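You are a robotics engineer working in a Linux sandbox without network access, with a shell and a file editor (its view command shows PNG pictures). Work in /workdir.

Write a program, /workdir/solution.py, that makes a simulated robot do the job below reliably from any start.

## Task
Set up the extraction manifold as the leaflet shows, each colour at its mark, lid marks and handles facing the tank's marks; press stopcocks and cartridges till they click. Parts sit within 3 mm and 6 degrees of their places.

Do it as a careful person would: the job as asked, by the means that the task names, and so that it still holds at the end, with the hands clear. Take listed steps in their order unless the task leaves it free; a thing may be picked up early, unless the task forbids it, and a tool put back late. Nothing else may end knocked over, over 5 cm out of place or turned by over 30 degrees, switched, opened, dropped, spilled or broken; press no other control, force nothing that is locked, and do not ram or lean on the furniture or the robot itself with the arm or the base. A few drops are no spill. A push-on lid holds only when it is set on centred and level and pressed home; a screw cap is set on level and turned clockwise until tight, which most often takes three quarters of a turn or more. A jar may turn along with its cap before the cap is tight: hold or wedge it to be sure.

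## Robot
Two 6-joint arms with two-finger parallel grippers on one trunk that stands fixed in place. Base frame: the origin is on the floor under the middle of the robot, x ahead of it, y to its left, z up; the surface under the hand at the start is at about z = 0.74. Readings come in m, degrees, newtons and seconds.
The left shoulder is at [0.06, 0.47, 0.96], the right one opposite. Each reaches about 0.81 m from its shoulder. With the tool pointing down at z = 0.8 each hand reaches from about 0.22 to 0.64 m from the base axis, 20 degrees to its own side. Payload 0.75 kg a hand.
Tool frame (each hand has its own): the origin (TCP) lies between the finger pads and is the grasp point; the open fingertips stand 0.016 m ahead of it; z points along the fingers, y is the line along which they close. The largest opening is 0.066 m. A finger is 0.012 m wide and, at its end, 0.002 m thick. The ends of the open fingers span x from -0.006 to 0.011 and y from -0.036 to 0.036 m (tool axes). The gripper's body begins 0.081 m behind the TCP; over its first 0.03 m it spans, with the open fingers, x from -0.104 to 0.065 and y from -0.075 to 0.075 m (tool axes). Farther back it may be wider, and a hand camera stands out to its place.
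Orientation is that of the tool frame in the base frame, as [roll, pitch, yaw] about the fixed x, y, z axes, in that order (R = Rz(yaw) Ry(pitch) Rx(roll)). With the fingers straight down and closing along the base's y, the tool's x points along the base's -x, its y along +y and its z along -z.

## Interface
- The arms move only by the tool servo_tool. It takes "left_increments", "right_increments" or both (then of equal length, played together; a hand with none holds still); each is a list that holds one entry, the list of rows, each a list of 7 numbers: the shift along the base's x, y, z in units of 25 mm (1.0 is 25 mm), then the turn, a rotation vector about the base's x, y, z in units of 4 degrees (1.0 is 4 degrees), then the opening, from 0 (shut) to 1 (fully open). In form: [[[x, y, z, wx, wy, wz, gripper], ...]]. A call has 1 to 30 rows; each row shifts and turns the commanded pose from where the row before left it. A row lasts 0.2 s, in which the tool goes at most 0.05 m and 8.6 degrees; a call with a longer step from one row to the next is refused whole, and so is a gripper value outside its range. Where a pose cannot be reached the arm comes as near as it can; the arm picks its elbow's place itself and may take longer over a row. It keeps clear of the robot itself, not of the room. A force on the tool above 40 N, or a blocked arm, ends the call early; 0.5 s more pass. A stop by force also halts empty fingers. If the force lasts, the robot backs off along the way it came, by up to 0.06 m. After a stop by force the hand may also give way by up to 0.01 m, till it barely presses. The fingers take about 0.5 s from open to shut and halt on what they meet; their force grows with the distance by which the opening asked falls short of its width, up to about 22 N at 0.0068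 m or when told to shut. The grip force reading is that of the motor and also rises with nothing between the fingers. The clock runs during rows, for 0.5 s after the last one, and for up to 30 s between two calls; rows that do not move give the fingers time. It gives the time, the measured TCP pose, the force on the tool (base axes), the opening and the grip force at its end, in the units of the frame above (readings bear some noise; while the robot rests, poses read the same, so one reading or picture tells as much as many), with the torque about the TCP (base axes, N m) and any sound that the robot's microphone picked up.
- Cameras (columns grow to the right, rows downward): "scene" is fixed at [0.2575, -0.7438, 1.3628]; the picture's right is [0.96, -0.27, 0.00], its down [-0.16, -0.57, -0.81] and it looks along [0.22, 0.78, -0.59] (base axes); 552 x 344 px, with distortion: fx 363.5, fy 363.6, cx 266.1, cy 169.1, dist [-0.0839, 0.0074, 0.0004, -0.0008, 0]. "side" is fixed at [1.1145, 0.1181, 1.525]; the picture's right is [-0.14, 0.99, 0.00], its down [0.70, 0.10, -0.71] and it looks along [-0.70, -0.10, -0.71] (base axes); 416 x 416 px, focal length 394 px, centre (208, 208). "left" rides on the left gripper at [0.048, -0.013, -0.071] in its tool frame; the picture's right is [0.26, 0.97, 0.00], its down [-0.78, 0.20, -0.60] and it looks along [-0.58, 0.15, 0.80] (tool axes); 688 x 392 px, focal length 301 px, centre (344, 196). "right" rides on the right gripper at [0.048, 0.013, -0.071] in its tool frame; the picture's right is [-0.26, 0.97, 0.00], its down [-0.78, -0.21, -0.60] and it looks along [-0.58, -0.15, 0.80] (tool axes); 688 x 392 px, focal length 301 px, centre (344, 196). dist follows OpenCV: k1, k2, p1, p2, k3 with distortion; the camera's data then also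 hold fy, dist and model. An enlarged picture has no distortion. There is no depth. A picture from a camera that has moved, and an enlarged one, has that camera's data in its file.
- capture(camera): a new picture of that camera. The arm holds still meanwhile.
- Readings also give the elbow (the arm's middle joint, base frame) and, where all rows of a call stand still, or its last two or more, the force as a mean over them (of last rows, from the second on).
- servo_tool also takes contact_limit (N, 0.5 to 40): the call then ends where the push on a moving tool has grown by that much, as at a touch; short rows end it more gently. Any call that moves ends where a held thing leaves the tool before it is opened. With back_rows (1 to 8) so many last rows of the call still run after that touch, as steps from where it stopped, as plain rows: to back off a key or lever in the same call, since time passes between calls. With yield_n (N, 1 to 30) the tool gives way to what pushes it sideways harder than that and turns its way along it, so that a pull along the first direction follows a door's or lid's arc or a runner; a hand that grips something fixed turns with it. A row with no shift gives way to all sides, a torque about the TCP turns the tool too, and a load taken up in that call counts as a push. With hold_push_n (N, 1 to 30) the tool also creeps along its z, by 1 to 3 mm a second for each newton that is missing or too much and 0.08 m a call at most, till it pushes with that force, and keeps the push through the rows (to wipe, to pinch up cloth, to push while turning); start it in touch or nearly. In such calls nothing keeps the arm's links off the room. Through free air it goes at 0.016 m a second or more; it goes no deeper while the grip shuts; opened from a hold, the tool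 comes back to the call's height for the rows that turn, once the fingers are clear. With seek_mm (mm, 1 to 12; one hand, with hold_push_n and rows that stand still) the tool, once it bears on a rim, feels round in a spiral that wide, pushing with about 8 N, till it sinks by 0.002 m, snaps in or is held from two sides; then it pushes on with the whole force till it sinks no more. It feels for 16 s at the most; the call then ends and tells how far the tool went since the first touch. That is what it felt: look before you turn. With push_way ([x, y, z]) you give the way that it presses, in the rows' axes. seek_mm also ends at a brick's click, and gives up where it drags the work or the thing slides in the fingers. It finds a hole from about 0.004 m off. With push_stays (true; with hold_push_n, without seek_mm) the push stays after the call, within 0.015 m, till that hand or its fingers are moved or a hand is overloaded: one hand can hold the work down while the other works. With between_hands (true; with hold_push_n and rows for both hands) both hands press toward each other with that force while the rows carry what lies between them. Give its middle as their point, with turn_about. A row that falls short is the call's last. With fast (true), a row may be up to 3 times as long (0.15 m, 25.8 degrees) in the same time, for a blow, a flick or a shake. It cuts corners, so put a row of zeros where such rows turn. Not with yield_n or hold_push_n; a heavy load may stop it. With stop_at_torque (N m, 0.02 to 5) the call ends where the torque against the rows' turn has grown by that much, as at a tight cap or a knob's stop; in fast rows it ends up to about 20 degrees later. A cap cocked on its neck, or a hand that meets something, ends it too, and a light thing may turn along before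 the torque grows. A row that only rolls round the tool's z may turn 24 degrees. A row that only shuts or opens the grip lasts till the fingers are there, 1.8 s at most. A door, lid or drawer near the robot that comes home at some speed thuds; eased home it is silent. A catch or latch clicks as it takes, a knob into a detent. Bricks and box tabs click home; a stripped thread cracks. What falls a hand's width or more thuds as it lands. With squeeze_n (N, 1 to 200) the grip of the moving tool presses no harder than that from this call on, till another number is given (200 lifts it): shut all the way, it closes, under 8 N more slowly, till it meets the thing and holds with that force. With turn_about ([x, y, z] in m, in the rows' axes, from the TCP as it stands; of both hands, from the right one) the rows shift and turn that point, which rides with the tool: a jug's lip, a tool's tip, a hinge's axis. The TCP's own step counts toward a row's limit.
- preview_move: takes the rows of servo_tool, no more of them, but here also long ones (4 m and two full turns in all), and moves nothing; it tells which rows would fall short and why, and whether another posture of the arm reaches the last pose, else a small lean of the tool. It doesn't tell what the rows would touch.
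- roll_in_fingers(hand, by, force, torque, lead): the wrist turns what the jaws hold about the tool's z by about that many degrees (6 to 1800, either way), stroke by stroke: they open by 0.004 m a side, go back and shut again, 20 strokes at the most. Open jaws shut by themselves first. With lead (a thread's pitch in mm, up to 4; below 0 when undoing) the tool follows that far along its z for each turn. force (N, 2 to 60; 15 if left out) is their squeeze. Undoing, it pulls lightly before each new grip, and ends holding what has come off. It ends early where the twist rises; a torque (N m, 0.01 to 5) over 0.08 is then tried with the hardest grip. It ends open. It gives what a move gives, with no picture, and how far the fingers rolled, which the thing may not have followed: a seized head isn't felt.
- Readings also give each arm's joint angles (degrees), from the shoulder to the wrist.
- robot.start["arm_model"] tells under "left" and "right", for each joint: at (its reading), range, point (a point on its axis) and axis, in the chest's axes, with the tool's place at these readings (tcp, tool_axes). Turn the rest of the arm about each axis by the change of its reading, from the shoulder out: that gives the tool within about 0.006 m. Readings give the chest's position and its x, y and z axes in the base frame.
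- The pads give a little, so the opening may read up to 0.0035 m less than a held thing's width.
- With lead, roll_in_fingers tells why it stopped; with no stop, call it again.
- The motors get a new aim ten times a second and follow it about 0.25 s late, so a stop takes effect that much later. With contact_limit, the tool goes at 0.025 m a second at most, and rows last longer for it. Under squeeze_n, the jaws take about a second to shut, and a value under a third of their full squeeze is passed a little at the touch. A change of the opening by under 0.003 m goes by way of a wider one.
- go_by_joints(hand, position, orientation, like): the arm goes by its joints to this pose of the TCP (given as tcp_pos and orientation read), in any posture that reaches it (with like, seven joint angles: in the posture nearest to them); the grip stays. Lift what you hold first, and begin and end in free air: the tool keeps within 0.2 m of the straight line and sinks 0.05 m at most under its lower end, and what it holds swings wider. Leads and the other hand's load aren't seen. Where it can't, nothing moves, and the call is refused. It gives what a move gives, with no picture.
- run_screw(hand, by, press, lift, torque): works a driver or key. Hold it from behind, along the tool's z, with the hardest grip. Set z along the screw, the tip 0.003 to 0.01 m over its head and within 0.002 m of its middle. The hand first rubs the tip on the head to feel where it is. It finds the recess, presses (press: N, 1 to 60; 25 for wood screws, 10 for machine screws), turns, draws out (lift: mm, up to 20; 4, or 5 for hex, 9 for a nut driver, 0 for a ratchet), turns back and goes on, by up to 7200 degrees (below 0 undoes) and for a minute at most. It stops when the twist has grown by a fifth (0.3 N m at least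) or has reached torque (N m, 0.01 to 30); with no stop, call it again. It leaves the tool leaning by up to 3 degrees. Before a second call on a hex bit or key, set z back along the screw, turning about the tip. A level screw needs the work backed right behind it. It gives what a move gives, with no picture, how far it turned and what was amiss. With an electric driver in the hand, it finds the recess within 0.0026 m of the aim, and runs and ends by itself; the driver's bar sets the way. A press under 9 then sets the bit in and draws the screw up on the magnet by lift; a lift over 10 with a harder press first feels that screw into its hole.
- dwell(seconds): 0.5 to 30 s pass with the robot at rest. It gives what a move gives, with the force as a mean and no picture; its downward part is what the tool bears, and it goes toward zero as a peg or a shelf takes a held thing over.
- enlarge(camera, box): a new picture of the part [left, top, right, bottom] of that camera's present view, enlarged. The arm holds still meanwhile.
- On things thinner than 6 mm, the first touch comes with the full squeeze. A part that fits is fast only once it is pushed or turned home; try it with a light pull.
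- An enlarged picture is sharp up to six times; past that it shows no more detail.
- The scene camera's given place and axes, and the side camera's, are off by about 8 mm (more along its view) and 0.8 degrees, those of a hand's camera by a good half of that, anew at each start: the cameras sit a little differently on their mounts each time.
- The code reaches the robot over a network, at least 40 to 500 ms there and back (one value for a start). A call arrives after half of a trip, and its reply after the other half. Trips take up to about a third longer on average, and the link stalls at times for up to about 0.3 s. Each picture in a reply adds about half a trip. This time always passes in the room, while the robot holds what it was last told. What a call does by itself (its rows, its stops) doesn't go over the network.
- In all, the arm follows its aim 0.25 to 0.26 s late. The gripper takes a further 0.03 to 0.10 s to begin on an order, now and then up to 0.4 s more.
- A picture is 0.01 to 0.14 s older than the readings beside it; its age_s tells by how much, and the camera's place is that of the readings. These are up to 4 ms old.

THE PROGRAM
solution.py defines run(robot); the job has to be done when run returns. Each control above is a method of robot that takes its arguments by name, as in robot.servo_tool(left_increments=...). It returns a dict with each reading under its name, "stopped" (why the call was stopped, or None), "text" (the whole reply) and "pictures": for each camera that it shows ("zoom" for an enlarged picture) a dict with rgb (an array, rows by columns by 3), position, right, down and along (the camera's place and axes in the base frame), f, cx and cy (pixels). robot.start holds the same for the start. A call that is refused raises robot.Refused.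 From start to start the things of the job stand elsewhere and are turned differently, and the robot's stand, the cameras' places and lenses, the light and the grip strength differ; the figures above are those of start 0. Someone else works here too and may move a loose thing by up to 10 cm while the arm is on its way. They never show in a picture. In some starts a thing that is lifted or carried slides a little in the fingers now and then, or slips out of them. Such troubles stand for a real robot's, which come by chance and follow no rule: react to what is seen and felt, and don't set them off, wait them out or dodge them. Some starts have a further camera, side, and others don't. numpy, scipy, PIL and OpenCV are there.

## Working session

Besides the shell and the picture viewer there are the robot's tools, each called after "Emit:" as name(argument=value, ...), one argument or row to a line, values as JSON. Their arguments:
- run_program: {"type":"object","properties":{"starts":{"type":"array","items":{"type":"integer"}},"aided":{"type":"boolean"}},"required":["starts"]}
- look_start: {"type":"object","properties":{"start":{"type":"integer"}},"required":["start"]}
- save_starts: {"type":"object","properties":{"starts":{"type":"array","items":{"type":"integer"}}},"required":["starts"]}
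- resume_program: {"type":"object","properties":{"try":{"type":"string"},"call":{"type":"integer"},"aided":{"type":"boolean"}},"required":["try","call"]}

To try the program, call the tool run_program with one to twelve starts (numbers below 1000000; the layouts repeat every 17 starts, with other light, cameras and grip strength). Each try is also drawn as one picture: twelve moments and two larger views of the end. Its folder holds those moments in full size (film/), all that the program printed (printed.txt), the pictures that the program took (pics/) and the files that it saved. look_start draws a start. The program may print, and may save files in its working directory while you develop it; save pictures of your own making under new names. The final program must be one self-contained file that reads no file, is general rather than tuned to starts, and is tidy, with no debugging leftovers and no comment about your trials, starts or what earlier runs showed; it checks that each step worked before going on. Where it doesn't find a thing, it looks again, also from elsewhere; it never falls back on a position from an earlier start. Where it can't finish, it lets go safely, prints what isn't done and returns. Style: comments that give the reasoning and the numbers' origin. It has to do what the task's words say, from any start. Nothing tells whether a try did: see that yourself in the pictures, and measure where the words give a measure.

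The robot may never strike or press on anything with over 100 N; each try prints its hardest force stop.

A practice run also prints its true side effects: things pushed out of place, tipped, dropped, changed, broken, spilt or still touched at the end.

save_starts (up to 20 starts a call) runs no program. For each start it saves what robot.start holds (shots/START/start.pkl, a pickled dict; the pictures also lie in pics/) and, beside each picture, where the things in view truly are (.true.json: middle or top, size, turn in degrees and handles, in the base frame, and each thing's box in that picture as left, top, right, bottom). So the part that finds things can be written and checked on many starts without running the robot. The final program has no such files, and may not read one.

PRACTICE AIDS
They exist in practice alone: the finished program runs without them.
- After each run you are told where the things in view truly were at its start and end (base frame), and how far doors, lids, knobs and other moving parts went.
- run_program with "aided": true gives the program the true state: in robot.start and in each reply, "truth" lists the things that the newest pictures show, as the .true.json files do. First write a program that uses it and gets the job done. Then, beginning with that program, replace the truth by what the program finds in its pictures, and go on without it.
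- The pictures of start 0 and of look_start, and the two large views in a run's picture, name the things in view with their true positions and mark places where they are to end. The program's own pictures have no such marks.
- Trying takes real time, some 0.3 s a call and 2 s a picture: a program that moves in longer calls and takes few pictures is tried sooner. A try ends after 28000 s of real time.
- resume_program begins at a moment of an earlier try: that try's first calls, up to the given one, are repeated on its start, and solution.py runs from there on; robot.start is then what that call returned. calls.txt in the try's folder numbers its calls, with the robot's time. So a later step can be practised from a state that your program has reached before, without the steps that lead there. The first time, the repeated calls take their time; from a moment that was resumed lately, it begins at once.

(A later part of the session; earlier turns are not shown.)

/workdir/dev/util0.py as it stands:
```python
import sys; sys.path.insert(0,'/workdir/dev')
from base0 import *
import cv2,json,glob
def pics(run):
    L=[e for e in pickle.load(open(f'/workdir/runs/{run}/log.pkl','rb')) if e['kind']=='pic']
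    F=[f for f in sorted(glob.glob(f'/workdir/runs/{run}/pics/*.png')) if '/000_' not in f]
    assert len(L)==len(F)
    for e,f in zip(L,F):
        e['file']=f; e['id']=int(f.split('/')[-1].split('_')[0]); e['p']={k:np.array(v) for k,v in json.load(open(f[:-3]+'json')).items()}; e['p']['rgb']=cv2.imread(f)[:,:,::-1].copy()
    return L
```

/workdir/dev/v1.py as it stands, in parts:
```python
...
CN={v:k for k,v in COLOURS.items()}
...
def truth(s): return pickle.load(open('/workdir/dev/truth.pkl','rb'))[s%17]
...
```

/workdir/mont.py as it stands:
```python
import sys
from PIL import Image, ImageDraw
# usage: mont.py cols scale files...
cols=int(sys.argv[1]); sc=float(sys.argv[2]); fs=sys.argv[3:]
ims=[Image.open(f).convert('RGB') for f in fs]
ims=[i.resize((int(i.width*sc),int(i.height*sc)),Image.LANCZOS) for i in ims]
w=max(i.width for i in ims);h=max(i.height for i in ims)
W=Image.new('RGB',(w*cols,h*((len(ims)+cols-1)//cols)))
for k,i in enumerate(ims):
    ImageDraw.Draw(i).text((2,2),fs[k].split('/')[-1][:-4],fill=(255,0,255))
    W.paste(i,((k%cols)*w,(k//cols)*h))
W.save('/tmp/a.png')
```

```bash
cd /workdir; cat src/k_steps.py; cat dev/dbg.py dev/aid2.py mk.sh dev/ed.py dev/p1.py dev/p4.py dev/v1.py
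```

```text
# ------------------------------------------------------------------------------------------
# Handling the parts.
# ------------------------------------------------------------------------------------------

class Worker:
    def __init__(self, cell, finder):
        self.cell, self.finder, self.planner = cell, finder, Planner(cell)

    def sight(self, arm, thing, reach=15 * MM):
        view = self.cell.view(arm, carry(thing.pose, thing.shape.corners), reach)
        if self.cell.track(view, thing, reach, belief(10, 1.5, 0.2, 3) if thing.flat else belief(6, 3, 1, 8) if thing.pose[2, 2] > 0.99 else belief(6, 3, 8, 8)).merit < FOUND:
            raise Trouble(f"the {thing.name} is not where it was thought to be")
        return view

    def sight_load(self, arm, view=None):
        part = arm.load
        view = view or self.cell.view(arm, carry(part.pose, part.shape.corners), 5 * MM)
        frame = np.kron(np.eye(2), arm.hand[:3, :3])
        prior = frame @ np.diag(np.r_[np.array([3, 1, 3]) * MM, np.array([4, 10, 4]) * DEG] ** -2.0) @ frame.T
        fit = self.cell.track(view, part, 6 * MM, prior)
        arm.in_hand = inverse(arm.hand) @ part.pose
        return fit

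    def close_on(self, arm, part, grasp):
        pose, width = grasp.poses[0], grasp.widths[0]
        arm.opening = part.opening(width)
        self.cell.go(arm, reach(arm, part.pose @ pose @ shift(z=[-APPROACH, 0]))[1])
        self.sight(arm, part)
        target = part.pose @ pose
        arm.settle(target @ shift(z=-16 * MM), 1.5 * MM, loose=target[:3, 2])
        arm.glide(target, 8 * MM)
        arm.settle(target, 1.2 * MM, tries=3)
        arm.grip(0)
        if abs(arm.gap - width) > 4 * MM:
            raise Trouble(f"the fingers missed the {part.name}")
        arm.load, arm.in_hand = part, inverse(arm.hand) @ part.pose

    def pick(self, arm, part, grasp):
        self.cell.park(self.cell.other(arm))
        self.close_on(arm, part, grasp)
        arm.glide(shift(z=part.lift) @ arm.hand)
        self.sight_load(arm)

    def let_go(self, arm):
        part, arm.load = arm.load, None
        arm.grip(part.opening(arm.gap + 1 * MM))
        best = None
        for share in np.linspace(0, 1, 5):
            way = unit(share * UP - (1 - share) * arm.hand[:3, 2] + 1e-3)
            try:
                path = arm.straight_path(shift(*way * APPROACH) @ arm.hand, 9 * MM)
            except Trouble:
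                continue
            room = self.cell.room_along(arm, path)
            merit = 3 * room.min() + room.mean()
            if best is None or merit > best[0]:
                best = merit, path
        if best:
            arm.follow(best[1])

    def hand_over(self, part, plan):
        giver, taker = plan.arm, self.cell.other(plan.arm)
        self.cell.go(giver, reach(giver, plan.site @ plan.grasp.poses[0] @ shift(z=[0, -APPROACH]))[1])
        self.close_on(taker, part, plan.next_grasp)
        self.let_go(giver)
        self.cell.park(giver)
        self.sight_load(taker)

    def seat(self, arm, part):
        cell, base = self.cell, part.base
        seat = self.planner.seat_for(arm, part)[0]
        drop = seat[2, 3] - part.seat[2, 3]

        def hand_at(height):
            return base.pose @ shift(z=np.asarray(height) - drop) @ seat @ inverse(arm.in_hand)

        hover = reach(arm, hand_at([part.hover, drop]))[1]
        if not part.light:
            cell.go(arm, self.vantage(arm, base, hover))
            self.sight(arm, base)
            hover = reach(arm, hand_at([part.hover, drop]))[1]
        cell.go(arm, hover)
        arm.sounds = ''
        corners = part.shape.corners[part.shape.corners[:, 2] < 1 * MM]
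        for height in (part.hover, part.mouth + 4 * MM):
            if height < part.hover:
                arm.settle(hand_at(height), 1.5 * MM, carry(arm.in_hand, corners), UP)
            view = cell.view(arm, np.r_[carry(part.pose, part.shape.corners), carry(base.pose @ shift(z=part.mouth) @ part.seat, corners)], 15 * MM)
            self.sight_load(arm, view)
            if part.light:
                cell.track(view, base, 10 * MM if height == part.hover else 3 * MM, belief(4, 2, 0.2, 1))
        arm.settle(hand_at(part.mouth + 3 * MM), 0.8 * MM, carry(arm.in_hand, corners), UP)
        for height in [part.mouth - 7 * MM] + list(np.arange(drop, part.mouth - 10 * MM, 15 * MM)[::-1]):
            arm.glide(hand_at(height), 5 * MM, free=False)
            note("lowered", part.name, height / MM, step_between(hand_at(height), arm.hand) / U6, arm.force)
            for radius in (1.2, 2.4, 3.6, 5, None):
                lag = arm.hand[2, 3] - hand_at(height)[2, 3]
                if part.plugs or lag < 4 * MM:
                    break
                if radius is None:
                    self.sight_load(arm)
                    arm.glide(hand_at(part.hover))
                    raise Trouble(f"the {part.name} does not go in")
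                angles = np.linspace(0, 2.5 * np.pi, 16)
                hands = shift(radius * MM * np.cos(angles), radius * MM * np.sin(angles)) @ hand_at(max(height, height + lag - 7 * MM))
                arm.follow([arm.joints_for(hand) for hand in hands] + [arm.joints_for(hand_at(height))], free=False)
                note("wiggled", radius, step_between(hand_at(height), arm.hand) / U6, arm.force)
        if part.plugs:
            for force in (1.5, 3, 4.5, 6, 8):
                if "snap" in arm.sounds:
                    break
                arm.push(-force * base.pose[:3, 2], part.pose[:3, 3])
                note("pushed", force, step_between(hand_at(0), arm.hand) / U6)
            self.sight_load(arm)
            if "snap" not in arm.sounds:
                arm.glide(hand_at(part.hover))
                raise Trouble(f"the {part.name} does not click")
        self.let_go(arm)
        part.pose = base.pose @ shift(z=-drop) @ seat
        view = cell.view(arm, carry(part.pose, part.shape.corners), 25 * MM)
        cell.track(view, part, 8 * MM, belief(3, 3, 3 if part.light else 0.3, 3))
        note("RESULT", part.name, step_between(base.pose @ shift(z=-drop) @ seat, part.pose) / U6, truly(part))
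        part.seated = True

    def vantage(self, arm, thing, near):
        """Joint angles near these from which the most of the thing shows past the hand and its load."""
        cell, hand = self.cell, arm.linkage.hand(near)
        choices = []
        for offset in itertools.product((-0.1, -0.05, 0, 0.05, 0.1), (-0.1, -0.05, 0, 0.05, 0.1), (0, 0.05)):
            moved = shift(*offset) @ hand
            try:
                joints = arm.joints_for(moved, near)
            except Trouble:
                continue
            view = View(arm.wide, moved @ arm.linkage.lens)
            view.screens = [(Hand.at(arm.gap).screen, moved)] + [
                (t.shape, moved @ arm.in_hand if t is arm.load else t.pose) for t in cell.known([thing])]
            outline = Outline(view, thing.shape, thing.pose)
            choices.append((len(outline.points) * (1 - 2 * np.linalg.norm(offset)), joints))
        for _, joints in sorted(choices, key=lambda choice: -choice[0]):
            if cell.room_along(arm, joints[None])[0] > 12 * MM:
                return joints
        return near

    def install(self, part):
        while not part.seated:
            plan = self.planner.plan(part)
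            note("plan", part.name, plan)
            if not plan.arm or not np.isfinite(plan.cost):
                raise Trouble(f"no way to take the {part.name} to its place")
            if plan.arm.load is not part:
                self.pick(plan.arm, part, plan.grasp)
            elif plan.next_grasp:
                self.hand_over(part, plan)
            else:
                self.seat(plan.arm, part)


# ---- development wrapper: logging only ----
import sys, os, pickle, time, traceback, re
cv2.setNumThreads(1)
np.set_printoptions(precision=1, suppress=True, linewidth=200)
U6 = np.array([MM] * 3 + [DEG] * 3)
START = int(os.getcwd().split('start')[-1].split('_')[0]) if '_start' in os.getcwd() else 0
DBG = dict(t=0, n=0, truth={}, calls=0, pics=0, cell=None)
LOG = open('log.txt', 'w') if '_start' in os.getcwd() else None
def _gs(g):
    G = g.poses[0]; return f"({G[0,3]*1e3:.0f},z{G[2,3]*1e3:.0f} l{angle_between(G[:3,2],-UP)/DEG:.0f}{'^' if G[2,0]>.01 else ''})"
Plan.__repr__ = lambda p: f"{p.cost:.1f}" + (p.arm.side[0].upper() + _gs(p.grasp) + (_gs(p.next_grasp) if p.next_grasp else '') if p.arm else '')
def note(*a):
    print(f"{DBG['t']:.0f}s c{DBG['calls']}", *[f'{x:.1f}' if isinstance(x, float) else re.sub(r'\[ +', '[', re.sub(' +', ' ', str(x))) for x in a], file=LOG, flush=True)
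def _key(n):
    w = n.split(); return ' '.join(w[-2:]) if 'board' in n else (w[0] + ' ' + w[-1] if w[0] in COLOURS.values() else w[-1])
def true_of(thing, fresh=False):
    t = DBG['truth'].get(thing.name)
    if t is None or (fresh and t['call'] != DBG['lastpic']): return None
    return shift(*t['centre']) @ turn(2, t['yaw'] * DEG) @ turn(0, t.get('tilt', 0) * DEG) @ shift(*-thing.shape.middle)
class Spy:
    def __init__(s, r):
        s.r = r; s.start = r.start; s.Refused = r.Refused; s.take(r.start, True)
    def take(s, r, pic):
        DBG['t'] = r.get('time', DBG['t'])
        if pic:
            DBG['lastpic'] = DBG['calls']
            for t in r.get('truth', []): DBG['truth'][_key(t['name'])] = dict(t, call=DBG['calls'])
    def __getattr__(s, n):
        def f(**k):
            r = getattr(s.r, n)(**k); DBG['calls'] += 1; DBG['pics'] += bool(r.get('pictures')); s.take(r, bool(r.get('pictures')))
            odd = [l for l in r['text'].split('\n') if not re.match(r'(time|left|right|chest|stops so|stopped in)', l)] if not r.get('pictures') else []
            if odd or r['stopped']: note('TEXT', odd, r['stopped'])
            return r
        return f
def overlay(view, items, text):
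    im = np.clip(view.image, 0, 255).astype(np.uint8)[:, :, ::-1].copy()
    for shape, pose, col in items:
        for u in Outline(view, shape, pose).pixels: cv2.circle(im, tuple((u * 8).astype(int)), 10, col, -1, cv2.LINE_AA, 3)
    DBG['n'] += 1
    for c, w in (((0, 0, 0), 3), ((0, 255, 255), 1)): cv2.putText(im, f"{DBG['n']} {text}", (3, im.shape[0] - 6), 0, .7, c, w)
    cv2.imwrite(f"v{DBG['n']:03d}.jpg", im)
    return f"v{DBG['n']}"
def versus(thing, pose):
    T = true_of(thing)
    if T is None: return ''
    t = DBG['truth'][thing.name]
    return f"err {(carry(pose, thing.shape.middle) - t['centre']) / MM} tilt {angle_between(pose[:3, 2], UP) / DEG:.1f}/{t.get('tilt', 0)} yaw {heading(pose[:3, 0]) / DEG:.1f}/{t['yaw']}"
def keep(cell, view, thing, **more):
    pickle.dump(dict(rgb=cv2.imencode('.png', view.rgb)[1], f=view.focal, c=view.centre + .5, pose=view.pose, gains=view.gains, name=thing.name, before=thing.pose, side=view.arm.side,
                     things={t.name: t.pose for t in cell.known() if not t.lost}, hands=[(x.gap, x.hand) for x in (view.arm, cell.other(view.arm))], truth=dict(DBG['truth']), **more), open(f"v{DBG['n']:03d}.pkl", 'wb'))
_fit = Cell.fit
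def fit_(self, view, thing, *a, **k):
    f = _fit(self, view, thing, *a, **k)
    if sys._getframe(1).f_code.co_name in ('calibrate_on', 'scan'): return f
    n = overlay(view, [(thing.shape, f.pose, (255, 0, 255))], f'{thing.name} {f.merit:.2f}')
    note(n, view.arm.side[0], thing.name, f'm{f.merit:.2f} n{f.count}', step_between(thing.pose, f.pose) / U6, versus(thing, f.pose))
    keep(self, view, thing, fit=f.pose, args=a, kw=k)
    return f
if LOG: Cell.fit = fit_
_rests = Finder.try_rests
def rests_(self, view, part, pixel, ground):
    f = _rests(view, part, pixel, ground)
    if f.merit > .3:
        n = overlay(view, [(part.shape, f.pose, (255, 0, 255))], f'{part.name} {f.merit:.2f}'); keep(self.cell, view, part, fit=f.pose, pixel=pixel, ground=ground)
        note(n, 'rests', part.name, f'm{f.merit:.2f} n{f.count}', versus(part, f.pose))
    return f
if LOG: Finder.try_rests = rests_
_place = Cell.place
def place_(self, thing, pose):
    if thing.lost: note('FOUND', thing.name, versus(thing, pose))
    _place(self, thing, pose)
if LOG: Cell.place = place_
_cal = Finder.calibrate_on
def cal_(self, shots):
    pickle.dump(dict(shots=[(a.side, q, p) for a, q, p in shots], arms={a.side: (a.linkage.lens, a.gains, a.joints) for a in self.cell.arms}, truth=dict(DBG['truth'])), open('shots.pkl', 'wb'))
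    t = time.process_time(); _cal(self, shots); note('calibrated', time.process_time() - t, [a.linkage.errors[:6] / DEG for a in self.cell.arms])
if LOG: Finder.calibrate_on = cal_
_settle = Arm.settle
def settle(self, hand, *a, **k):
    c = DBG['calls']; r = _settle(self, hand, *a, **k); note('settle', self.side, DBG['calls'] - c, step_between(hand, self.hand) / U6); return r
Arm.settle = settle
_grip = Arm.grip
def grip(self, o, *a, **k):
    h = self.hand; _grip(self, o, *a, **k); note('grip', self.side, o / MM, self.gap / MM, step_between(h, self.hand)[:3] / MM)
Arm.grip = grip

def truly(part):
    P, B = true_of(part), true_of(part.base)
    if P is None or B is None: return ''
    return f"truly {(carry(inverse(B @ part.seat), carry(P, part.shape.middle)) - part.shape.middle) / MM} tilt {DBG['truth'][part.name].get('tilt')} yaw {wrapped(heading(P[:3, 0]) - heading(B[:3, 0])) / DEG:.0f}"
_send = Arm.send
MOV = open('moves.pkl', 'wb') if LOG else None
_read = Arm.read
def read(self, r):
    _read(self, r); self.wrench = np.r_[r[self.side + "_wrist_force"], r[self.side + '_wrist_torque']]; self.squeeze = r[self.side + '_grasp_force']
Arm.read = read
def send(self, aims, **k):
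    q0, a0 = self.joints, self.aim
    try: _send(self, aims, **k)
    finally: pickle.dump(dict(call=DBG['calls'], side=self.side, q0=q0, q=self.joints, a0=a0, aims=np.array(aims), w=self.wrench, load=self.load and self.load.name, gap=self.gap, sq=self.squeeze), MOV); MOV.flush()
Arm.send = send
def run(robot):
    robot = Spy(robot); t0 = time.time(); cell = Cell(robot)
    try: Finder(cell).survey()
    except Exception: note(traceback.format_exc()); print(traceback.format_exc()[-300:])
    for t in cell.large + cell.small: note('END', t.name, 'LOST' if t.lost else versus(t, t.pose))
    print([t.name for t in cell.large + cell.small if t.lost], DBG['t'], DBG['calls'], DBG['pics'], round(time.time() - t0), round(time.process_time()))
#!/bin/bash
# usage: mk.sh [extra files]
cd /workdir; cat src/*.py "$@" > solution.py; python3 -m py_compile solution.py
def ed(f,*pairs):
    p='/workdir/src/'+f if '/' not in f else f; s=open(p).read()
    for a,b in zip(pairs[::2],pairs[1::2]):
        assert s.count(a)==1,(s.count(a),a); s=s.replace(a,b)
    open(p,'w').write(s)
def between(f,a,b,new):
    p='/workdir/src/'+f if '/' not in f else f; s=open(p).read(); assert s.count(a)==1,(s.count(a),a); i=s.index(a); j=s.index(b,i+1) if b else len(s)
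    open(p,'w').write(s[:i]+new+s[j:])
from v1 import *
class R: pass
def key(n):
    w=n.split(); return ' '.join(w[-2:]) if 'board' in n else (w[0]+' '+w[-1] if w[0] in CN else w[-1])
def gs(g):
    G=g.poses[0]; return f"({G[0,3]*1e3:.0f},z{G[2,3]*1e3:.0f} l{angle_between(G[:3,2],-UP)/DEG:.0f}{'^' if G[2,0]>.01 else ''})"
def mkcell(s):
    r=R(); r.start=pickle.load(open(f'/workdir/shots/{s}/start.pkl','rb')); c=Cell(r); T={key(n):t for n,t in truth(s).items()}
    for t in c.large+c.small+[c.leaflet]:
        if t.name in T: t.pose=true_pose(T[t.name])
    return c
if __name__=='__main__':
  for s in map(int,sys.argv[1:]):
    t0=time.time(); c=mkcell(s); P=Planner(c); out=[]
    if s==5: c.tank.pose=shift(.649,.065,.74)@turn(2,-90*DEG)
    for p in [c.rack]+c.tubes+[c.lid]+c.stopcocks+c.cartridges:
        pl=P.plan(p); out.append(f"{p.name.split()[-1][:2]}:{pl.cost:.1f}"+(pl.arm.side[0].upper()+gs(pl.grasp)+(gs(pl.next_grasp) if pl.next_grasp else '') if pl.arm else ''))
        p.pose=p.base.pose@p.seat
    print(s,f'{time.time()-t0:.0f}s',' '.join(out),flush=True)
from p1 import *
for s in map(int,sys.argv[1:]):
    c=mkcell(s); P=Planner(c); out=[]; t0=time.time()
    for t in c.known(): t.lost=False
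    for p in [c.rack]+c.tubes+[c.lid]+c.stopcocks+c.cartridges:
        pl=P.plan(p); out.append(f"{pl.cost:4.1f}"+('' if pl.site is None or pl.next_grasp else f'S({pl.grasp.costs[0]:.1f} w{pl.grasp.widths[0]*1e3:.0f})')); p.pose=p.base.pose@p.seat
    print(f'{s:2d}',' '.join(out),round(time.time()-t0),flush=True)
import sys; sys.path.insert(0,'/workdir/dev')
import util0, base0, json, glob, pickle, time, os
for f in sorted(glob.glob('/workdir/src/*.py')): exec(compile(open(f).read(),f,'exec'))
np.set_printoptions(precision=2,suppress=True,linewidth=170)
U=np.array([MM]*3+[DEG]*3)
def campose(p):
    T=np.eye(4); u,_,V=np.linalg.svd(np.c_[p['right'],p['down'],p['along']]); T[:3,:3]=u@V; T[:3,3]=p['position']; return T
CN={v:k for k,v in COLOURS.items()}
def shape_of(n):
    w=n.split()
    if 'tank' in n: return tank_shape()
    if 'leaflet' in n: return leaflet_shape()
    if 'rack' in n: return rack_shape()
    if 'lid' in n: return lid_shape()
    if 'tube board' in n: return tube_board_shape()
    if 'board' in n: return cartridge_board_shape()
    return dict(tube=tube_shape,stopcock=stopcock_shape,cartridge=cartridge_shape)[w[-1]](CN[w[0]])
_S={}
def true_pose(t):
    n=t['name']
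    if n not in _S: _S[n]=shape_of(n)
    return shift(*t['centre'])@turn(2,t['yaw']*DEG)@turn(0,t.get('tilt',0)*DEG)@shift(*-_S[n].middle)
def truth(s): return pickle.load(open('/workdir/dev/truth.pkl','rb'))[s%17]
def draw(view,items,sc=1.0,col=(255,0,255)):
    im=cv2.resize(np.clip(view.image,0,255).astype(np.uint8)[:,:,::-1].copy(),None,fx=sc,fy=sc,interpolation=cv2.INTER_AREA if sc<1 else cv2.INTER_CUBIC)
    for shape,pose in items:
        for u in Outline(view,shape,pose).pixels: cv2.circle(im,tuple((((u+.5)*sc-.5)*8).astype(int)),9,col,-1,cv2.LINE_AA,3)
    return im
def label(im,t):
    cv2.putText(im,str(t),(3,13),0,.45,(0,0,0),3); cv2.putText(im,str(t),(3,13),0,.45,(0,255,255),1); return im
def grid(ims,cols,f='/tmp/a.png'):
    h=max(i.shape[0] for i in ims); w=max(i.shape[1] for i in ims); W=np.zeros((h*-(-len(ims)//cols),w*cols,3),np.uint8)
    for k,i in enumerate(ims): W[k//cols*h:k//cols*h+i.shape[0],k%cols*w:k%cols*w+i.shape[1]]=i
    cv2.imwrite(f,W)

def plot(series,w=520,h=150,title=''):
    im=np.full((h,w,3),255,np.uint8); X=np.concatenate([np.asarray(s[0],float) for s in series]); Y=np.concatenate([np.asarray(s[1],float) for s in series])
    x0,x1,y0,y1=np.nanmin(X),np.nanmax(X),np.nanmin(Y),np.nanmax(Y); f=lambda x,y:(int(35+(x-x0)/(x1-x0+1e-9)*(w-40)),int(h-8-(y-y0)/(y1-y0+1e-9)*(h-16)))
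    if y0<0<y1: cv2.line(im,f(x0,0),f(x1,0),(190,190,190),1)
    for s,c in zip(series,[(200,0,0),(0,0,220),(0,150,0),(0,0,0),(200,0,200)]*5):
        P=[f(x,y) for x,y in zip(s[0],s[1]) if np.isfinite(x+y)]
        if len(s)<3: cv2.polylines(im,[np.array(P)],False,c,1,cv2.LINE_AA)
        for p in P: cv2.circle(im,p,2,c,-1)
    for t,p in ((f'{y1:.1f}',(0,12)),(f'{y0:.1f}',(0,h-4)),(f'{title} x {x0:.1f}..{x1:.1f}',(w//3,12))): cv2.putText(im,t,p,0,.4,(0,0,0),1)
    im[-1]=0; return im

def loadv(f):
    d=pickle.load(open(f,'rb')); v=View(dict(rgb=cv2.imdecode(d['rgb'],1),f=d['f'],cx=d['c'][0],cy=d['c'][1]),d['pose'],d['gains']); return d,v
def wire(im,v,S,P,col=(255,0,255),sc=1):
    for s in S:
        L=Shape([s]).lines(carry(inverse(P),v.pose[:3,3]))[0]
        for u in v.project(carry(P,L))[0]: cv2.circle(im,tuple(np.clip(u*sc*8,-1e5,1e5).astype(int).tolist()),9,col,-1,cv2.LINE_AA,3)
    return im
def strengths(v,S,P,half=130,z=1):
    o=Outline(v,S,P); off,st=o.nearest_edges(4); im=draw(v,[],z)
    for u,n,a,s in zip(o.pixels,o.normals,off,st):
        cv2.circle(im,tuple((((u+.5)*z-.5)*8).astype(int).tolist()),10,(0,255,255) if s>.5 and abs(a)<1.8 else (0,0,255) if s<=.5 else (255,0,255),-1,cv2.LINE_AA,3)
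    c=(v.project(carry(P,S.middle))[0]*z if not len(o.pixels) else o.pixels.mean(0)*z).astype(int); im=cv2.copyMakeBorder(im,half,half,half,half,0); c=np.clip(c,0,v.size*z-1)
    return im[c[1]:c[1]+2*half,c[0]:c[0]+2*half].copy()
```

```bash
cd /workdir; ls runs start0/pics; rm -f /tmp/a.png; python3 mont.py 2 1 start0/pics/000_scene.png start0/pics/000_side.png start0/pics/000_left.png start0/pics/000_right.png; cd dev; OPENBLAS_NUM_THREADS=1 python3 -c "
from v1 import *
for s in range(17):
    T=truth(s); print(s,' | '.join(f\"{' '.join(n.split()[-2:])[:9]} {t['centre'][0]:.2f},{t['centre'][1]:.2f},{t['yaw']:.0f}\" for n,t in T.items() if n.split()[0] not in CN))
"
```

```text
runs:
002_start0
003_start0
004_start0
005_start1
005_start14
005_start6
005_start9
006_start0
006_start14
007_start10
007_start11
007_start12
007_start13
007_start15
007_start16
007_start2
007_start3
007_start4
007_start5
007_start7
007_start8
008_start10
008_start13
008_start16
008_start8
009_start10
009_start13
009_start16
009_start8
010_start16
011_start16
012_start16
013_start1

start0/pics:
000_left.json
000_left.png
000_right.json
000_right.png
000_scene.json
000_scene.png
000_side.json
000_side.png
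0 manifold  0.48,0.07,8 | tube rack 0.51,0.31,-89 | manifold  0.61,0.30,-90 | tube boar 0.53,0.30,-90 | cartridge 0.54,-0.35,-89
1 manifold  0.47,-0.02,-77 | tube rack 0.42,0.30,-90 | manifold  0.51,0.30,-90 | tube boar 0.42,0.30,-90 | cartridge 0.43,-0.32,-95 | manifold  0.74,-0.02,-88
2 manifold  0.51,-0.06,-94 | tube rack 0.33,0.32,-86 | manifold  0.56,0.25,-90 | cartridge 0.48,-0.35,-92 | tube boar 0.47,0.25,-90
3 manifold  0.57,-0.05,-90 | tube rack 0.45,0.02,-79 | manifold  0.61,0.25,-90 | cartridge 0.53,-0.36,-90 | tube boar 0.53,0.25,-90
4 manifold  0.44,0.08,6 | tube rack 0.34,0.35,92 | manifold  0.56,0.35,-90 | cartridge 0.47,-0.26,-90 | tube boar 0.47,0.35,-90
5 manifold  0.59,0.04,-97 | tube rack 0.53,0.35,-90 | manifold  0.61,0.35,-90 | cartridge 0.52,-0.26,-90 | tube boar 0.53,0.35,-90
6 manifold  0.44,0.01,-13 | tube rack 0.42,0.30,-90 | manifold  0.51,0.30,-90 | tube boar 0.42,0.30,-90 | cartridge 0.42,-0.31,-90
7 manifold  0.41,-0.06,-88 | tube rack 0.45,0.31,-91 | manifold  0.56,0.25,-90 | cartridge 0.49,-0.40,-87 | tube boar 0.47,0.25,-90 | manifold  0.78,-0.08,-90
8 manifold  0.43,-0.10,-21 | tube rack 0.47,0.25,-90 | manifold  0.56,0.25,-90 | cartridge 0.47,-0.36,-90 | tube boar 0.47,0.25,-90
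9 manifold  0.53,0.04,-84 | tube rack 0.38,0.08,69 | manifold  0.56,0.35,-90 | tube boar 0.47,0.35,-90 | cartridge 0.47,-0.26,-90
10 manifold  0.36,0.04,-68 | tube rack 0.38,0.35,-90 | manifold  0.46,0.35,-90 | tube boar 0.38,0.35,-90 | cartridge 0.38,-0.26,-90 | manifold  0.69,0.02,-92
11 manifold  0.61,0.10,-84 | tube rack 0.53,0.40,-90 | manifold  0.61,0.40,-90 | cartridge 0.53,-0.21,-90 | tube boar 0.53,0.40,-90
12 manifold  0.47,0.04,107 | tube rack 0.42,0.38,97 | manifold  0.51,0.35,-90 | cartridge 0.42,-0.26,-90 | tube boar 0.42,0.35,-90 | manifold  0.74,0.01,-87
13 manifold  0.43,0.05,167 | tube rack 0.49,0.40,-90 | manifold  0.56,0.35,-90 | cartridge 0.47,-0.26,-90 | tube boar 0.47,0.35,-90
14 manifold  0.56,-0.03,-86 | tube rack 0.47,0.30,-90 | manifold  0.34,0.03,94 | cartridge 0.47,-0.31,-90 | tube boar 0.47,0.30,-90 | manifold  0.80,-0.04,-93
15 manifold  0.57,-0.07,88 | tube rack 0.47,0.26,87 | manifold  0.56,0.25,-90 | cartridge 0.51,-0.36,-85 | tube boar 0.47,0.25,-90 | manifold  0.77,-0.05,-90
16 manifold  0.34,-0.01,-101 | tube rack 0.42,0.30,-90 | manifold  0.51,0.30,-90 | cartridge 0.42,-0.31,-90 | tube boar 0.42,0.30,-90 | manifold  0.75,-0.01,-93
```

View /tmp/a.png

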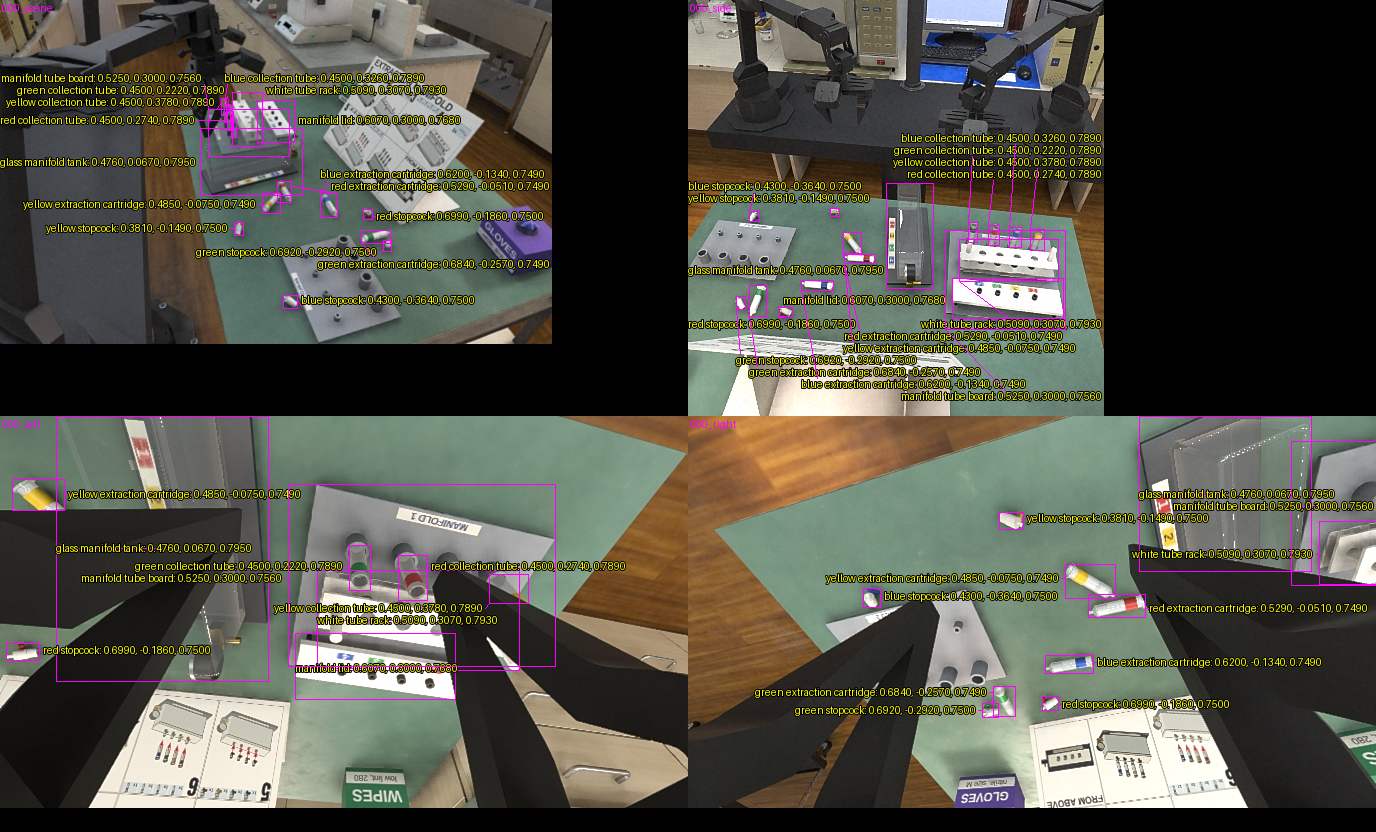

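```bash
cd /workdir; sed -i 's/round(time.process_time()))/round(time.process_time()), __import__("resource").getrusage(0).ru_maxrss\/\/1024)/' dev/aid2.py; ./mk.sh dev/dbg.py dev/aid2.py
```

```text
(no output)
```

Emit:
run_program(
  starts=[0,2,3,9,14,15],
  aided=true,
)

```text
start 0: the program ran to its end; ended at 188 s after 92 calls; force stops 0; side effects: none; picture: runs/014_start0/film.png
truly, at the start (base frame, m): glass manifold tank middle [0.476, 0.067, 0.795], turned 8.0 degrees; white tube rack middle [0.509, 0.307, 0.793], turned -89.0 degrees; manifold lid middle [0.607, 0.3, 0.768], turned -90.0 degrees; red collection tube middle [0.45, 0.274, 0.789], turned -90.0 degrees; yellow collection tube middle [0.45, 0.378, 0.789], turned -90.0 degrees; green collection tube middle [0.45, 0.222, 0.789], turned -90.0 degrees; blue collection tube middle [0.45, 0.326, 0.789], turned -90.0 degrees; red stopcock middle [0.699, -0.186, 0.75], turned 176.0 degrees; red extraction cartridge middle [0.529, -0.051, 0.749], turned -178.0 degrees; yellow stopcock middle [0.381, -0.149, 0.75], turned -25.0 degrees; yellow extraction cartridge middle [0.485, -0.075, 0.749], turned -47.0 degrees; green stopcock middle [0.692, -0.292, 0.75], turned 136.0 degrees; green extraction cartridge middle [0.684, -0.257, 0.749], turned -88.0 degrees; blue stopcock middle [0.43, -0.364, 0.75], turned 57.0 degrees; blue extraction cartridge middle [0.62, -0.134, 0.749], turned -179.0 degrees; manifold tube board middle [0.525, 0.3, 0.756], turned -90.0 degrees
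truly, at the end (base frame, m): glass manifold tank middle [0.476, 0.067, 0.795], turned 8.0 degrees; white tube rack middle [0.509, 0.307, 0.793], turned -89.0 degrees; manifold lid middle [0.607, 0.3, 0.768], turned -90.0 degrees; red collection tube middle [0.45, 0.274, 0.789], turned -90.0 degrees; yellow collection tube middle [0.45, 0.378, 0.789], turned -90.0 degrees; green collection tube middle [0.45, 0.222, 0.789], turned -90.0 degrees; blue collection tube middle [0.45, 0.326, 0.789], turned -90.0 degrees; red stopcock middle [0.699, -0.186, 0.75], turned 176.0 degrees; red extraction cartridge middle [0.529, -0.051, 0.749], turned -178.0 degrees; yellow stopcock middle [0.381, -0.149, 0.75], turned -25.0 degrees; yellow extraction cartridge middle [0.485, -0.075, 0.749], turned -47.0 degrees; green stopcock middle [0.692, -0.292, 0.75], turned 136.0 degrees; green extraction cartridge middle [0.684, -0.257, 0.749], turned -88.0 degrees; blue stopcock middle [0.43, -0.364, 0.75], turned 57.0 degrees; blue extraction cartridge middle [0.62, -0.134, 0.749], turned -179.0 degrees; manifold cartridge board middle [0.539, -0.346, 0.759], turned -89.0 degrees
[] 187.2 92 62 348 56 369

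start 2: the program ran to its end; ended at 149 s after 88 calls; force stops 0; side effects: none; picture: runs/014_start2/film.png
truly, at the start (base frame, m): glass manifold tank middle [0.51, -0.06, 0.795], turned -94.0 degrees; white tube rack middle [0.326, 0.319, 0.79], turned -86.0 degrees; manifold lid middle [0.557, 0.25, 0.768], turned -90.0 degrees; red collection tube middle [0.4, 0.224, 0.789], turned -90.0 degrees; yellow collection tube middle [0.4, 0.328, 0.789], turned -90.0 degrees; green collection tube middle [0.4, 0.172, 0.789], turned -90.0 degrees; blue collection tube middle [0.4, 0.276, 0.789], turned -90.0 degrees; red stopcock middle [0.297, -0.219, 0.75], turned -119.0 degrees; red extraction cartridge middle [0.607, -0.314, 0.749], turned -1.0 degrees; yellow stopcock middle [0.419, -0.061, 0.75], turned 61.0 degrees; yellow extraction cartridge middle [0.49, -0.267, 0.757], turned 126.0 degrees; green stopcock middle [0.295, -0.36, 0.75], turned -62.0 degrees; green extraction cartridge middle [0.582, -0.361, 0.752], turned -92.0 degrees; blue stopcock middle [0.603, -0.041, 0.75], turned -159.0 degrees; blue extraction cartridge middle [0.326, -0.299, 0.749], turned 45.0 degrees; manifold cartridge board middle [0.476, -0.352, 0.759], turned -92.0 degrees
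truly, at the end (base frame, m): glass manifold tank middle [0.51, -0.06, 0.795], turned -94.0 degrees; white tube rack middle [0.326, 0.319, 0.79], turned -86.0 degrees; manifold lid middle [0.557, 0.25, 0.768], turned -90.0 degrees; red collection tube middle [0.4, 0.224, 0.789], turned -90.0 degrees; yellow collection tube middle [0.4, 0.328, 0.789], turned -90.0 degrees; green collection tube middle [0.4, 0.172, 0.789], turned -90.0 degrees; blue collection tube middle [0.4, 0.276, 0.789], turned -90.0 degrees; red stopcock middle [0.297, -0.219, 0.75], turned -119.0 degrees; red extraction cartridge middle [0.607, -0.314, 0.749], turned -1.0 degrees; yellow stopcock middle [0.419, -0.061, 0.75], turned 61.0 degrees; yellow extraction cartridge middle [0.49, -0.267, 0.757], turned 126.0 degrees; green stopcock middle [0.295, -0.36, 0.75], turned -62.0 degrees; green extraction cartridge middle [0.582, -0.361, 0.752], turned -92.0 degrees; blue stopcock middle [0.603, -0.041, 0.75], turned -159.0 degrees; blue extraction cartridge middle [0.326, -0.299, 0.749], turned 45.0 degrees; manifold tube board middle [0.475, 0.25, 0.756], turned -90.0 degrees
[] 146.0 88 61 295 46 358

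start 3: the program ran to its end; ended at 176 s after 69 calls; force stops 0; side effects: none; picture: runs/014_start3/film.png
truly, at the start (base frame, m): glass manifold tank middle [0.57, -0.05, 0.795], turned -90.0 degrees; white tube rack middle [0.449, 0.02, 0.789], turned -79.0 degrees; manifold lid middle [0.607, 0.25, 0.768], turned -90.0 degrees; red collection tube middle [0.45, 0.224, 0.789], turned -90.0 degrees; yellow collection tube middle [0.45, 0.328, 0.789], turned -90.0 degrees; green collection tube middle [0.45, 0.172, 0.789], turned -90.0 degrees; blue collection tube middle [0.45, 0.276, 0.789], turned -90.0 degrees; red stopcock middle [0.52, -0.48, 0.75], turned -11.0 degrees; red extraction cartridge middle [0.69, -0.156, 0.749], turned -166.0 degrees; yellow stopcock middle [0.568, -0.507, 0.75], turned -51.0 degrees; yellow extraction cartridge middle [0.407, -0.305, 0.749], turned -133.0 degrees; green stopcock middle [0.639, -0.453, 0.75], turned -90.0 degrees; green extraction cartridge middle [0.606, -0.249, 0.756], turned 27.0 degrees; blue stopcock middle [0.628, -0.388, 0.747], turned 138.0 degrees; blue extraction cartridge middle [0.426, -0.438, 0.749], turned -169.0 degrees; manifold tube board middle [0.525, 0.25, 0.756], turned -90.0 degrees
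truly, at the end (base frame, m): glass manifold tank middle [0.57, -0.05, 0.795], turned -90.0 degrees; white tube rack middle [0.449, 0.02, 0.789], turned -79.0 degrees; manifold lid middle [0.607, 0.25, 0.768], turned -90.0 degrees; red collection tube middle [0.45, 0.224, 0.789], turned -90.0 degrees; yellow collection tube middle [0.45, 0.328, 0.789], turned -90.0 degrees; green collection tube middle [0.45, 0.172, 0.789], turned -90.0 degrees; blue collection tube middle [0.45, 0.276, 0.789], turned -90.0 degrees; red stopcock middle [0.52, -0.48, 0.75], turned -11.0 degrees; red extraction cartridge middle [0.69, -0.156, 0.749], turned -166.0 degrees; yellow stopcock middle [0.568, -0.507, 0.75], turned -51.0 degrees; yellow extraction cartridge middle [0.407, -0.305, 0.749], turned -133.0 degrees; green stopcock middle [0.639, -0.453, 0.75], turned -90.0 degrees; green extraction cartridge middle [0.606, -0.249, 0.756], turned 27.0 degrees; blue stopcock middle [0.628, -0.388, 0.747], turned 138.0 degrees; blue extraction cartridge middle [0.426, -0.438, 0.749], turned -169.0 degrees; manifold tube board middle [0.525, 0.25, 0.756], turned -90.0 degrees
[] 175.7 69 40 279 48 360

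start 9: the program ran to its end; ended at 145 s after 75 calls; force stops 0; side effects: none; picture: runs/014_start9/film.png
truly, at the start (base frame, m): glass manifold tank middle [0.528, 0.039, 0.795], turned -84.0 degrees; white tube rack middle [0.381, 0.076, 0.785], turned 69.0 degrees; manifold lid middle [0.557, 0.35, 0.768], turned -90.0 degrees; red collection tube middle [0.4, 0.324, 0.789], turned -90.0 degrees; yellow collection tube middle [0.4, 0.428, 0.789], turned -90.0 degrees; green collection tube middle [0.4, 0.272, 0.789], turned -90.0 degrees; blue collection tube middle [0.4, 0.376, 0.789], turned -90.0 degrees; red stopcock middle [0.523, -0.138, 0.749], turned -70.0 degrees; red extraction cartridge middle [0.307, -0.146, 0.749], turned 101.0 degrees; yellow stopcock middle [0.482, -0.188, 0.757], turned -29.0 degrees; yellow extraction cartridge middle [0.409, -0.423, 0.749], turned -122.0 degrees; green stopcock middle [0.58, -0.21, 0.75], turned 180.0 degrees; green extraction cartridge middle [0.34, -0.278, 0.749], turned -133.0 degrees; blue stopcock middle [0.361, -0.326, 0.75], turned 139.0 degrees; blue extraction cartridge middle [0.358, -0.128, 0.749], turned 41.0 degrees; manifold tube board middle [0.475, 0.35, 0.756], turned -90.0 degrees
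truly, at the end (base frame, m): glass manifold tank middle [0.528, 0.039, 0.795], turned -84.0 degrees; white tube rack middle [0.381, 0.076, 0.785], turned 69.0 degrees; manifold lid middle [0.557, 0.35, 0.768], turned -90.0 degrees; red collection tube middle [0.4, 0.324, 0.789], turned -90.0 degrees; yellow collection tube middle [0.4, 0.428, 0.789], turned -90.0 degrees; green collection tube middle [0.4, 0.272, 0.789], turned -90.0 degrees; blue collection tube middle [0.4, 0.376, 0.789], turned -90.0 degrees; red stopcock middle [0.523, -0.138, 0.749], turned -70.0 degrees; red extraction cartridge middle [0.307, -0.146, 0.749], turned 101.0 degrees; yellow stopcock middle [0.482, -0.188, 0.757], turned -29.0 degrees; yellow extraction cartridge middle [0.409, -0.423, 0.749], turned -122.0 degrees; green stopcock middle [0.58, -0.21, 0.75], turned 180.0 degrees; green extraction cartridge middle [0.34, -0.278, 0.749], turned -133.0 degrees; blue stopcock middle [0.361, -0.326, 0.75], turned 139.0 degrees; blue extraction cartridge middle [0.358, -0.128, 0.749], turned 41.0 degrees
[] 144.7 75 49 299 56 368

start 14: the program ran to its end; ended at 187 s after 87 calls; force stops 0; side effects: none; picture: runs/014_start14/film.png
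truly, at the start (base frame, m): glass manifold tank middle [0.555, -0.031, 0.795], turned -86.0 degrees; white tube rack middle [0.475, 0.3, 0.793], turned -90.0 degrees; manifold lid middle [0.336, 0.034, 0.76], turned 94.0 degrees; red collection tube middle [0.4, 0.274, 0.789], turned -90.0 degrees; yellow collection tube middle [0.4, 0.378, 0.789], turned -90.0 degrees; green collection tube middle [0.4, 0.222, 0.789], turned -90.0 degrees; blue collection tube middle [0.4, 0.326, 0.789], turned -90.0 degrees; red stopcock middle [0.402, -0.25, 0.757], turned -3.0 degrees; red extraction cartridge middle [0.367, -0.15, 0.749], turned 135.0 degrees; yellow stopcock middle [0.453, -0.071, 0.75], turned 76.0 degrees; yellow extraction cartridge middle [0.335, -0.239, 0.749], turned -1.0 degrees; green stopcock middle [0.577, -0.409, 0.75], turned -65.0 degrees; green extraction cartridge middle [0.431, -0.458, 0.749], turned 79.0 degrees; blue stopcock middle [0.388, 0.009, 0.75], turned -129.0 degrees; blue extraction cartridge middle [0.59, -0.343, 0.749], turned 178.0 degrees; manifold tube board middle [0.475, 0.3, 0.756], turned -90.0 degrees
truly, at the end (base frame, m): glass manifold tank middle [0.555, -0.031, 0.795], turned -86.0 degrees; white tube rack middle [0.475, 0.3, 0.793], turned -90.0 degrees; manifold lid middle [0.336, 0.034, 0.76], turned 94.0 degrees; red collection tube middle [0.4, 0.274, 0.789], turned -90.0 degrees; yellow collection tube middle [0.4, 0.378, 0.789], turned -90.0 degrees; green collection tube middle [0.4, 0.222, 0.789], turned -90.0 degrees; blue collection tube middle [0.4, 0.326, 0.789], turned -90.0 degrees; red stopcock middle [0.402, -0.25, 0.757], turned -3.0 degrees; red extraction cartridge middle [0.367, -0.15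, 0.749], turned 135.0 degrees; yellow stopcock middle [0.453, -0.071, 0.75], turned 76.0 degrees; yellow extraction cartridge middle [0.335, -0.239, 0.749], turned -1.0 degrees; green stopcock middle [0.577, -0.409, 0.75], turned -65.0 degrees; green extraction cartridge middle [0.431, -0.458, 0.749], turned 79.0 degrees; blue stopcock middle [0.388, 0.009, 0.75], turned -129.0 degrees; blue extraction cartridge middle [0.59, -0.343, 0.749], turned 178.0 degrees; manifold tube board middle [0.475, 0.3, 0.756], turned -90.0 degrees
[] 178.6 87 60 300 48 354

start 15: the program ran to its end; ended at 287 s after 125 calls; force stops 0; side effects: none; picture: runs/014_start15/film.png
truly, at the start (base frame, m): glass manifold tank middle [0.573, -0.065, 0.795], turned 88.0 degrees; white tube rack middle [0.467, 0.262, 0.793], turned 87.0 degrees; manifold lid middle [0.557, 0.25, 0.768], turned -90.0 degrees; red collection tube middle [0.4, 0.224, 0.789], turned -90.0 degrees; yellow collection tube middle [0.4, 0.328, 0.789], turned -90.0 degrees; green collection tube middle [0.4, 0.172, 0.789], turned -90.0 degrees; blue collection tube middle [0.4, 0.276, 0.789], turned -90.0 degrees; red stopcock middle [0.571, -0.405, 0.757], turned 58.0 degrees; red extraction cartridge middle [0.455, -0.079, 0.749], turned 88.0 degrees; yellow stopcock middle [0.337, -0.226, 0.75], turned 171.0 degrees; yellow extraction cartridge middle [0.54, -0.457, 0.756], turned -161.0 degrees; green stopcock middle [0.665, -0.357, 0.75], turned 69.0 degrees; green extraction cartridge middle [0.376, -0.291, 0.749], turned -168.0 degrees; blue stopcock middle [0.39, -0.111, 0.75], turned -7.0 degrees; blue extraction cartridge middle [0.467, -0.494, 0.752], turned 136.0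 degrees; manifold tube board middle [0.475, 0.25, 0.756], turned -90.0 degrees
truly, at the end (base frame, m): glass manifold tank middle [0.573, -0.065, 0.795], turned 88.0 degrees; white tube rack middle [0.467, 0.262, 0.793], turned 87.0 degrees; manifold lid middle [0.557, 0.25, 0.768], turned -90.0 degrees; red collection tube middle [0.4, 0.224, 0.789], turned -90.0 degrees; yellow collection tube middle [0.4, 0.328, 0.789], turned -90.0 degrees; green collection tube middle [0.4, 0.172, 0.789], turned -90.0 degrees; blue collection tube middle [0.4, 0.276, 0.789], turned -90.0 degrees; red stopcock middle [0.571, -0.405, 0.757], turned 58.0 degrees; red extraction cartridge middle [0.455, -0.079, 0.749], turned 88.0 degrees; yellow stopcock middle [0.337, -0.226, 0.75], turned 171.0 degrees; yellow extraction cartridge middle [0.54, -0.457, 0.756], turned -161.0 degrees; green stopcock middle [0.665, -0.357, 0.75], turned 69.0 degrees; green extraction cartridge middle [0.376, -0.291, 0.749], turned -168.0 degrees; blue stopcock middle [0.39, -0.111, 0.75], turned -7.0 degrees; blue extraction cartridge middle [0.467, -0.494, 0.752], turned 136.0 degrees; manifold cartridge board middle [0.506, -0.357, 0.759], turned -85.0 degrees
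['tank'] 286.7 125 76 506 60 354
```

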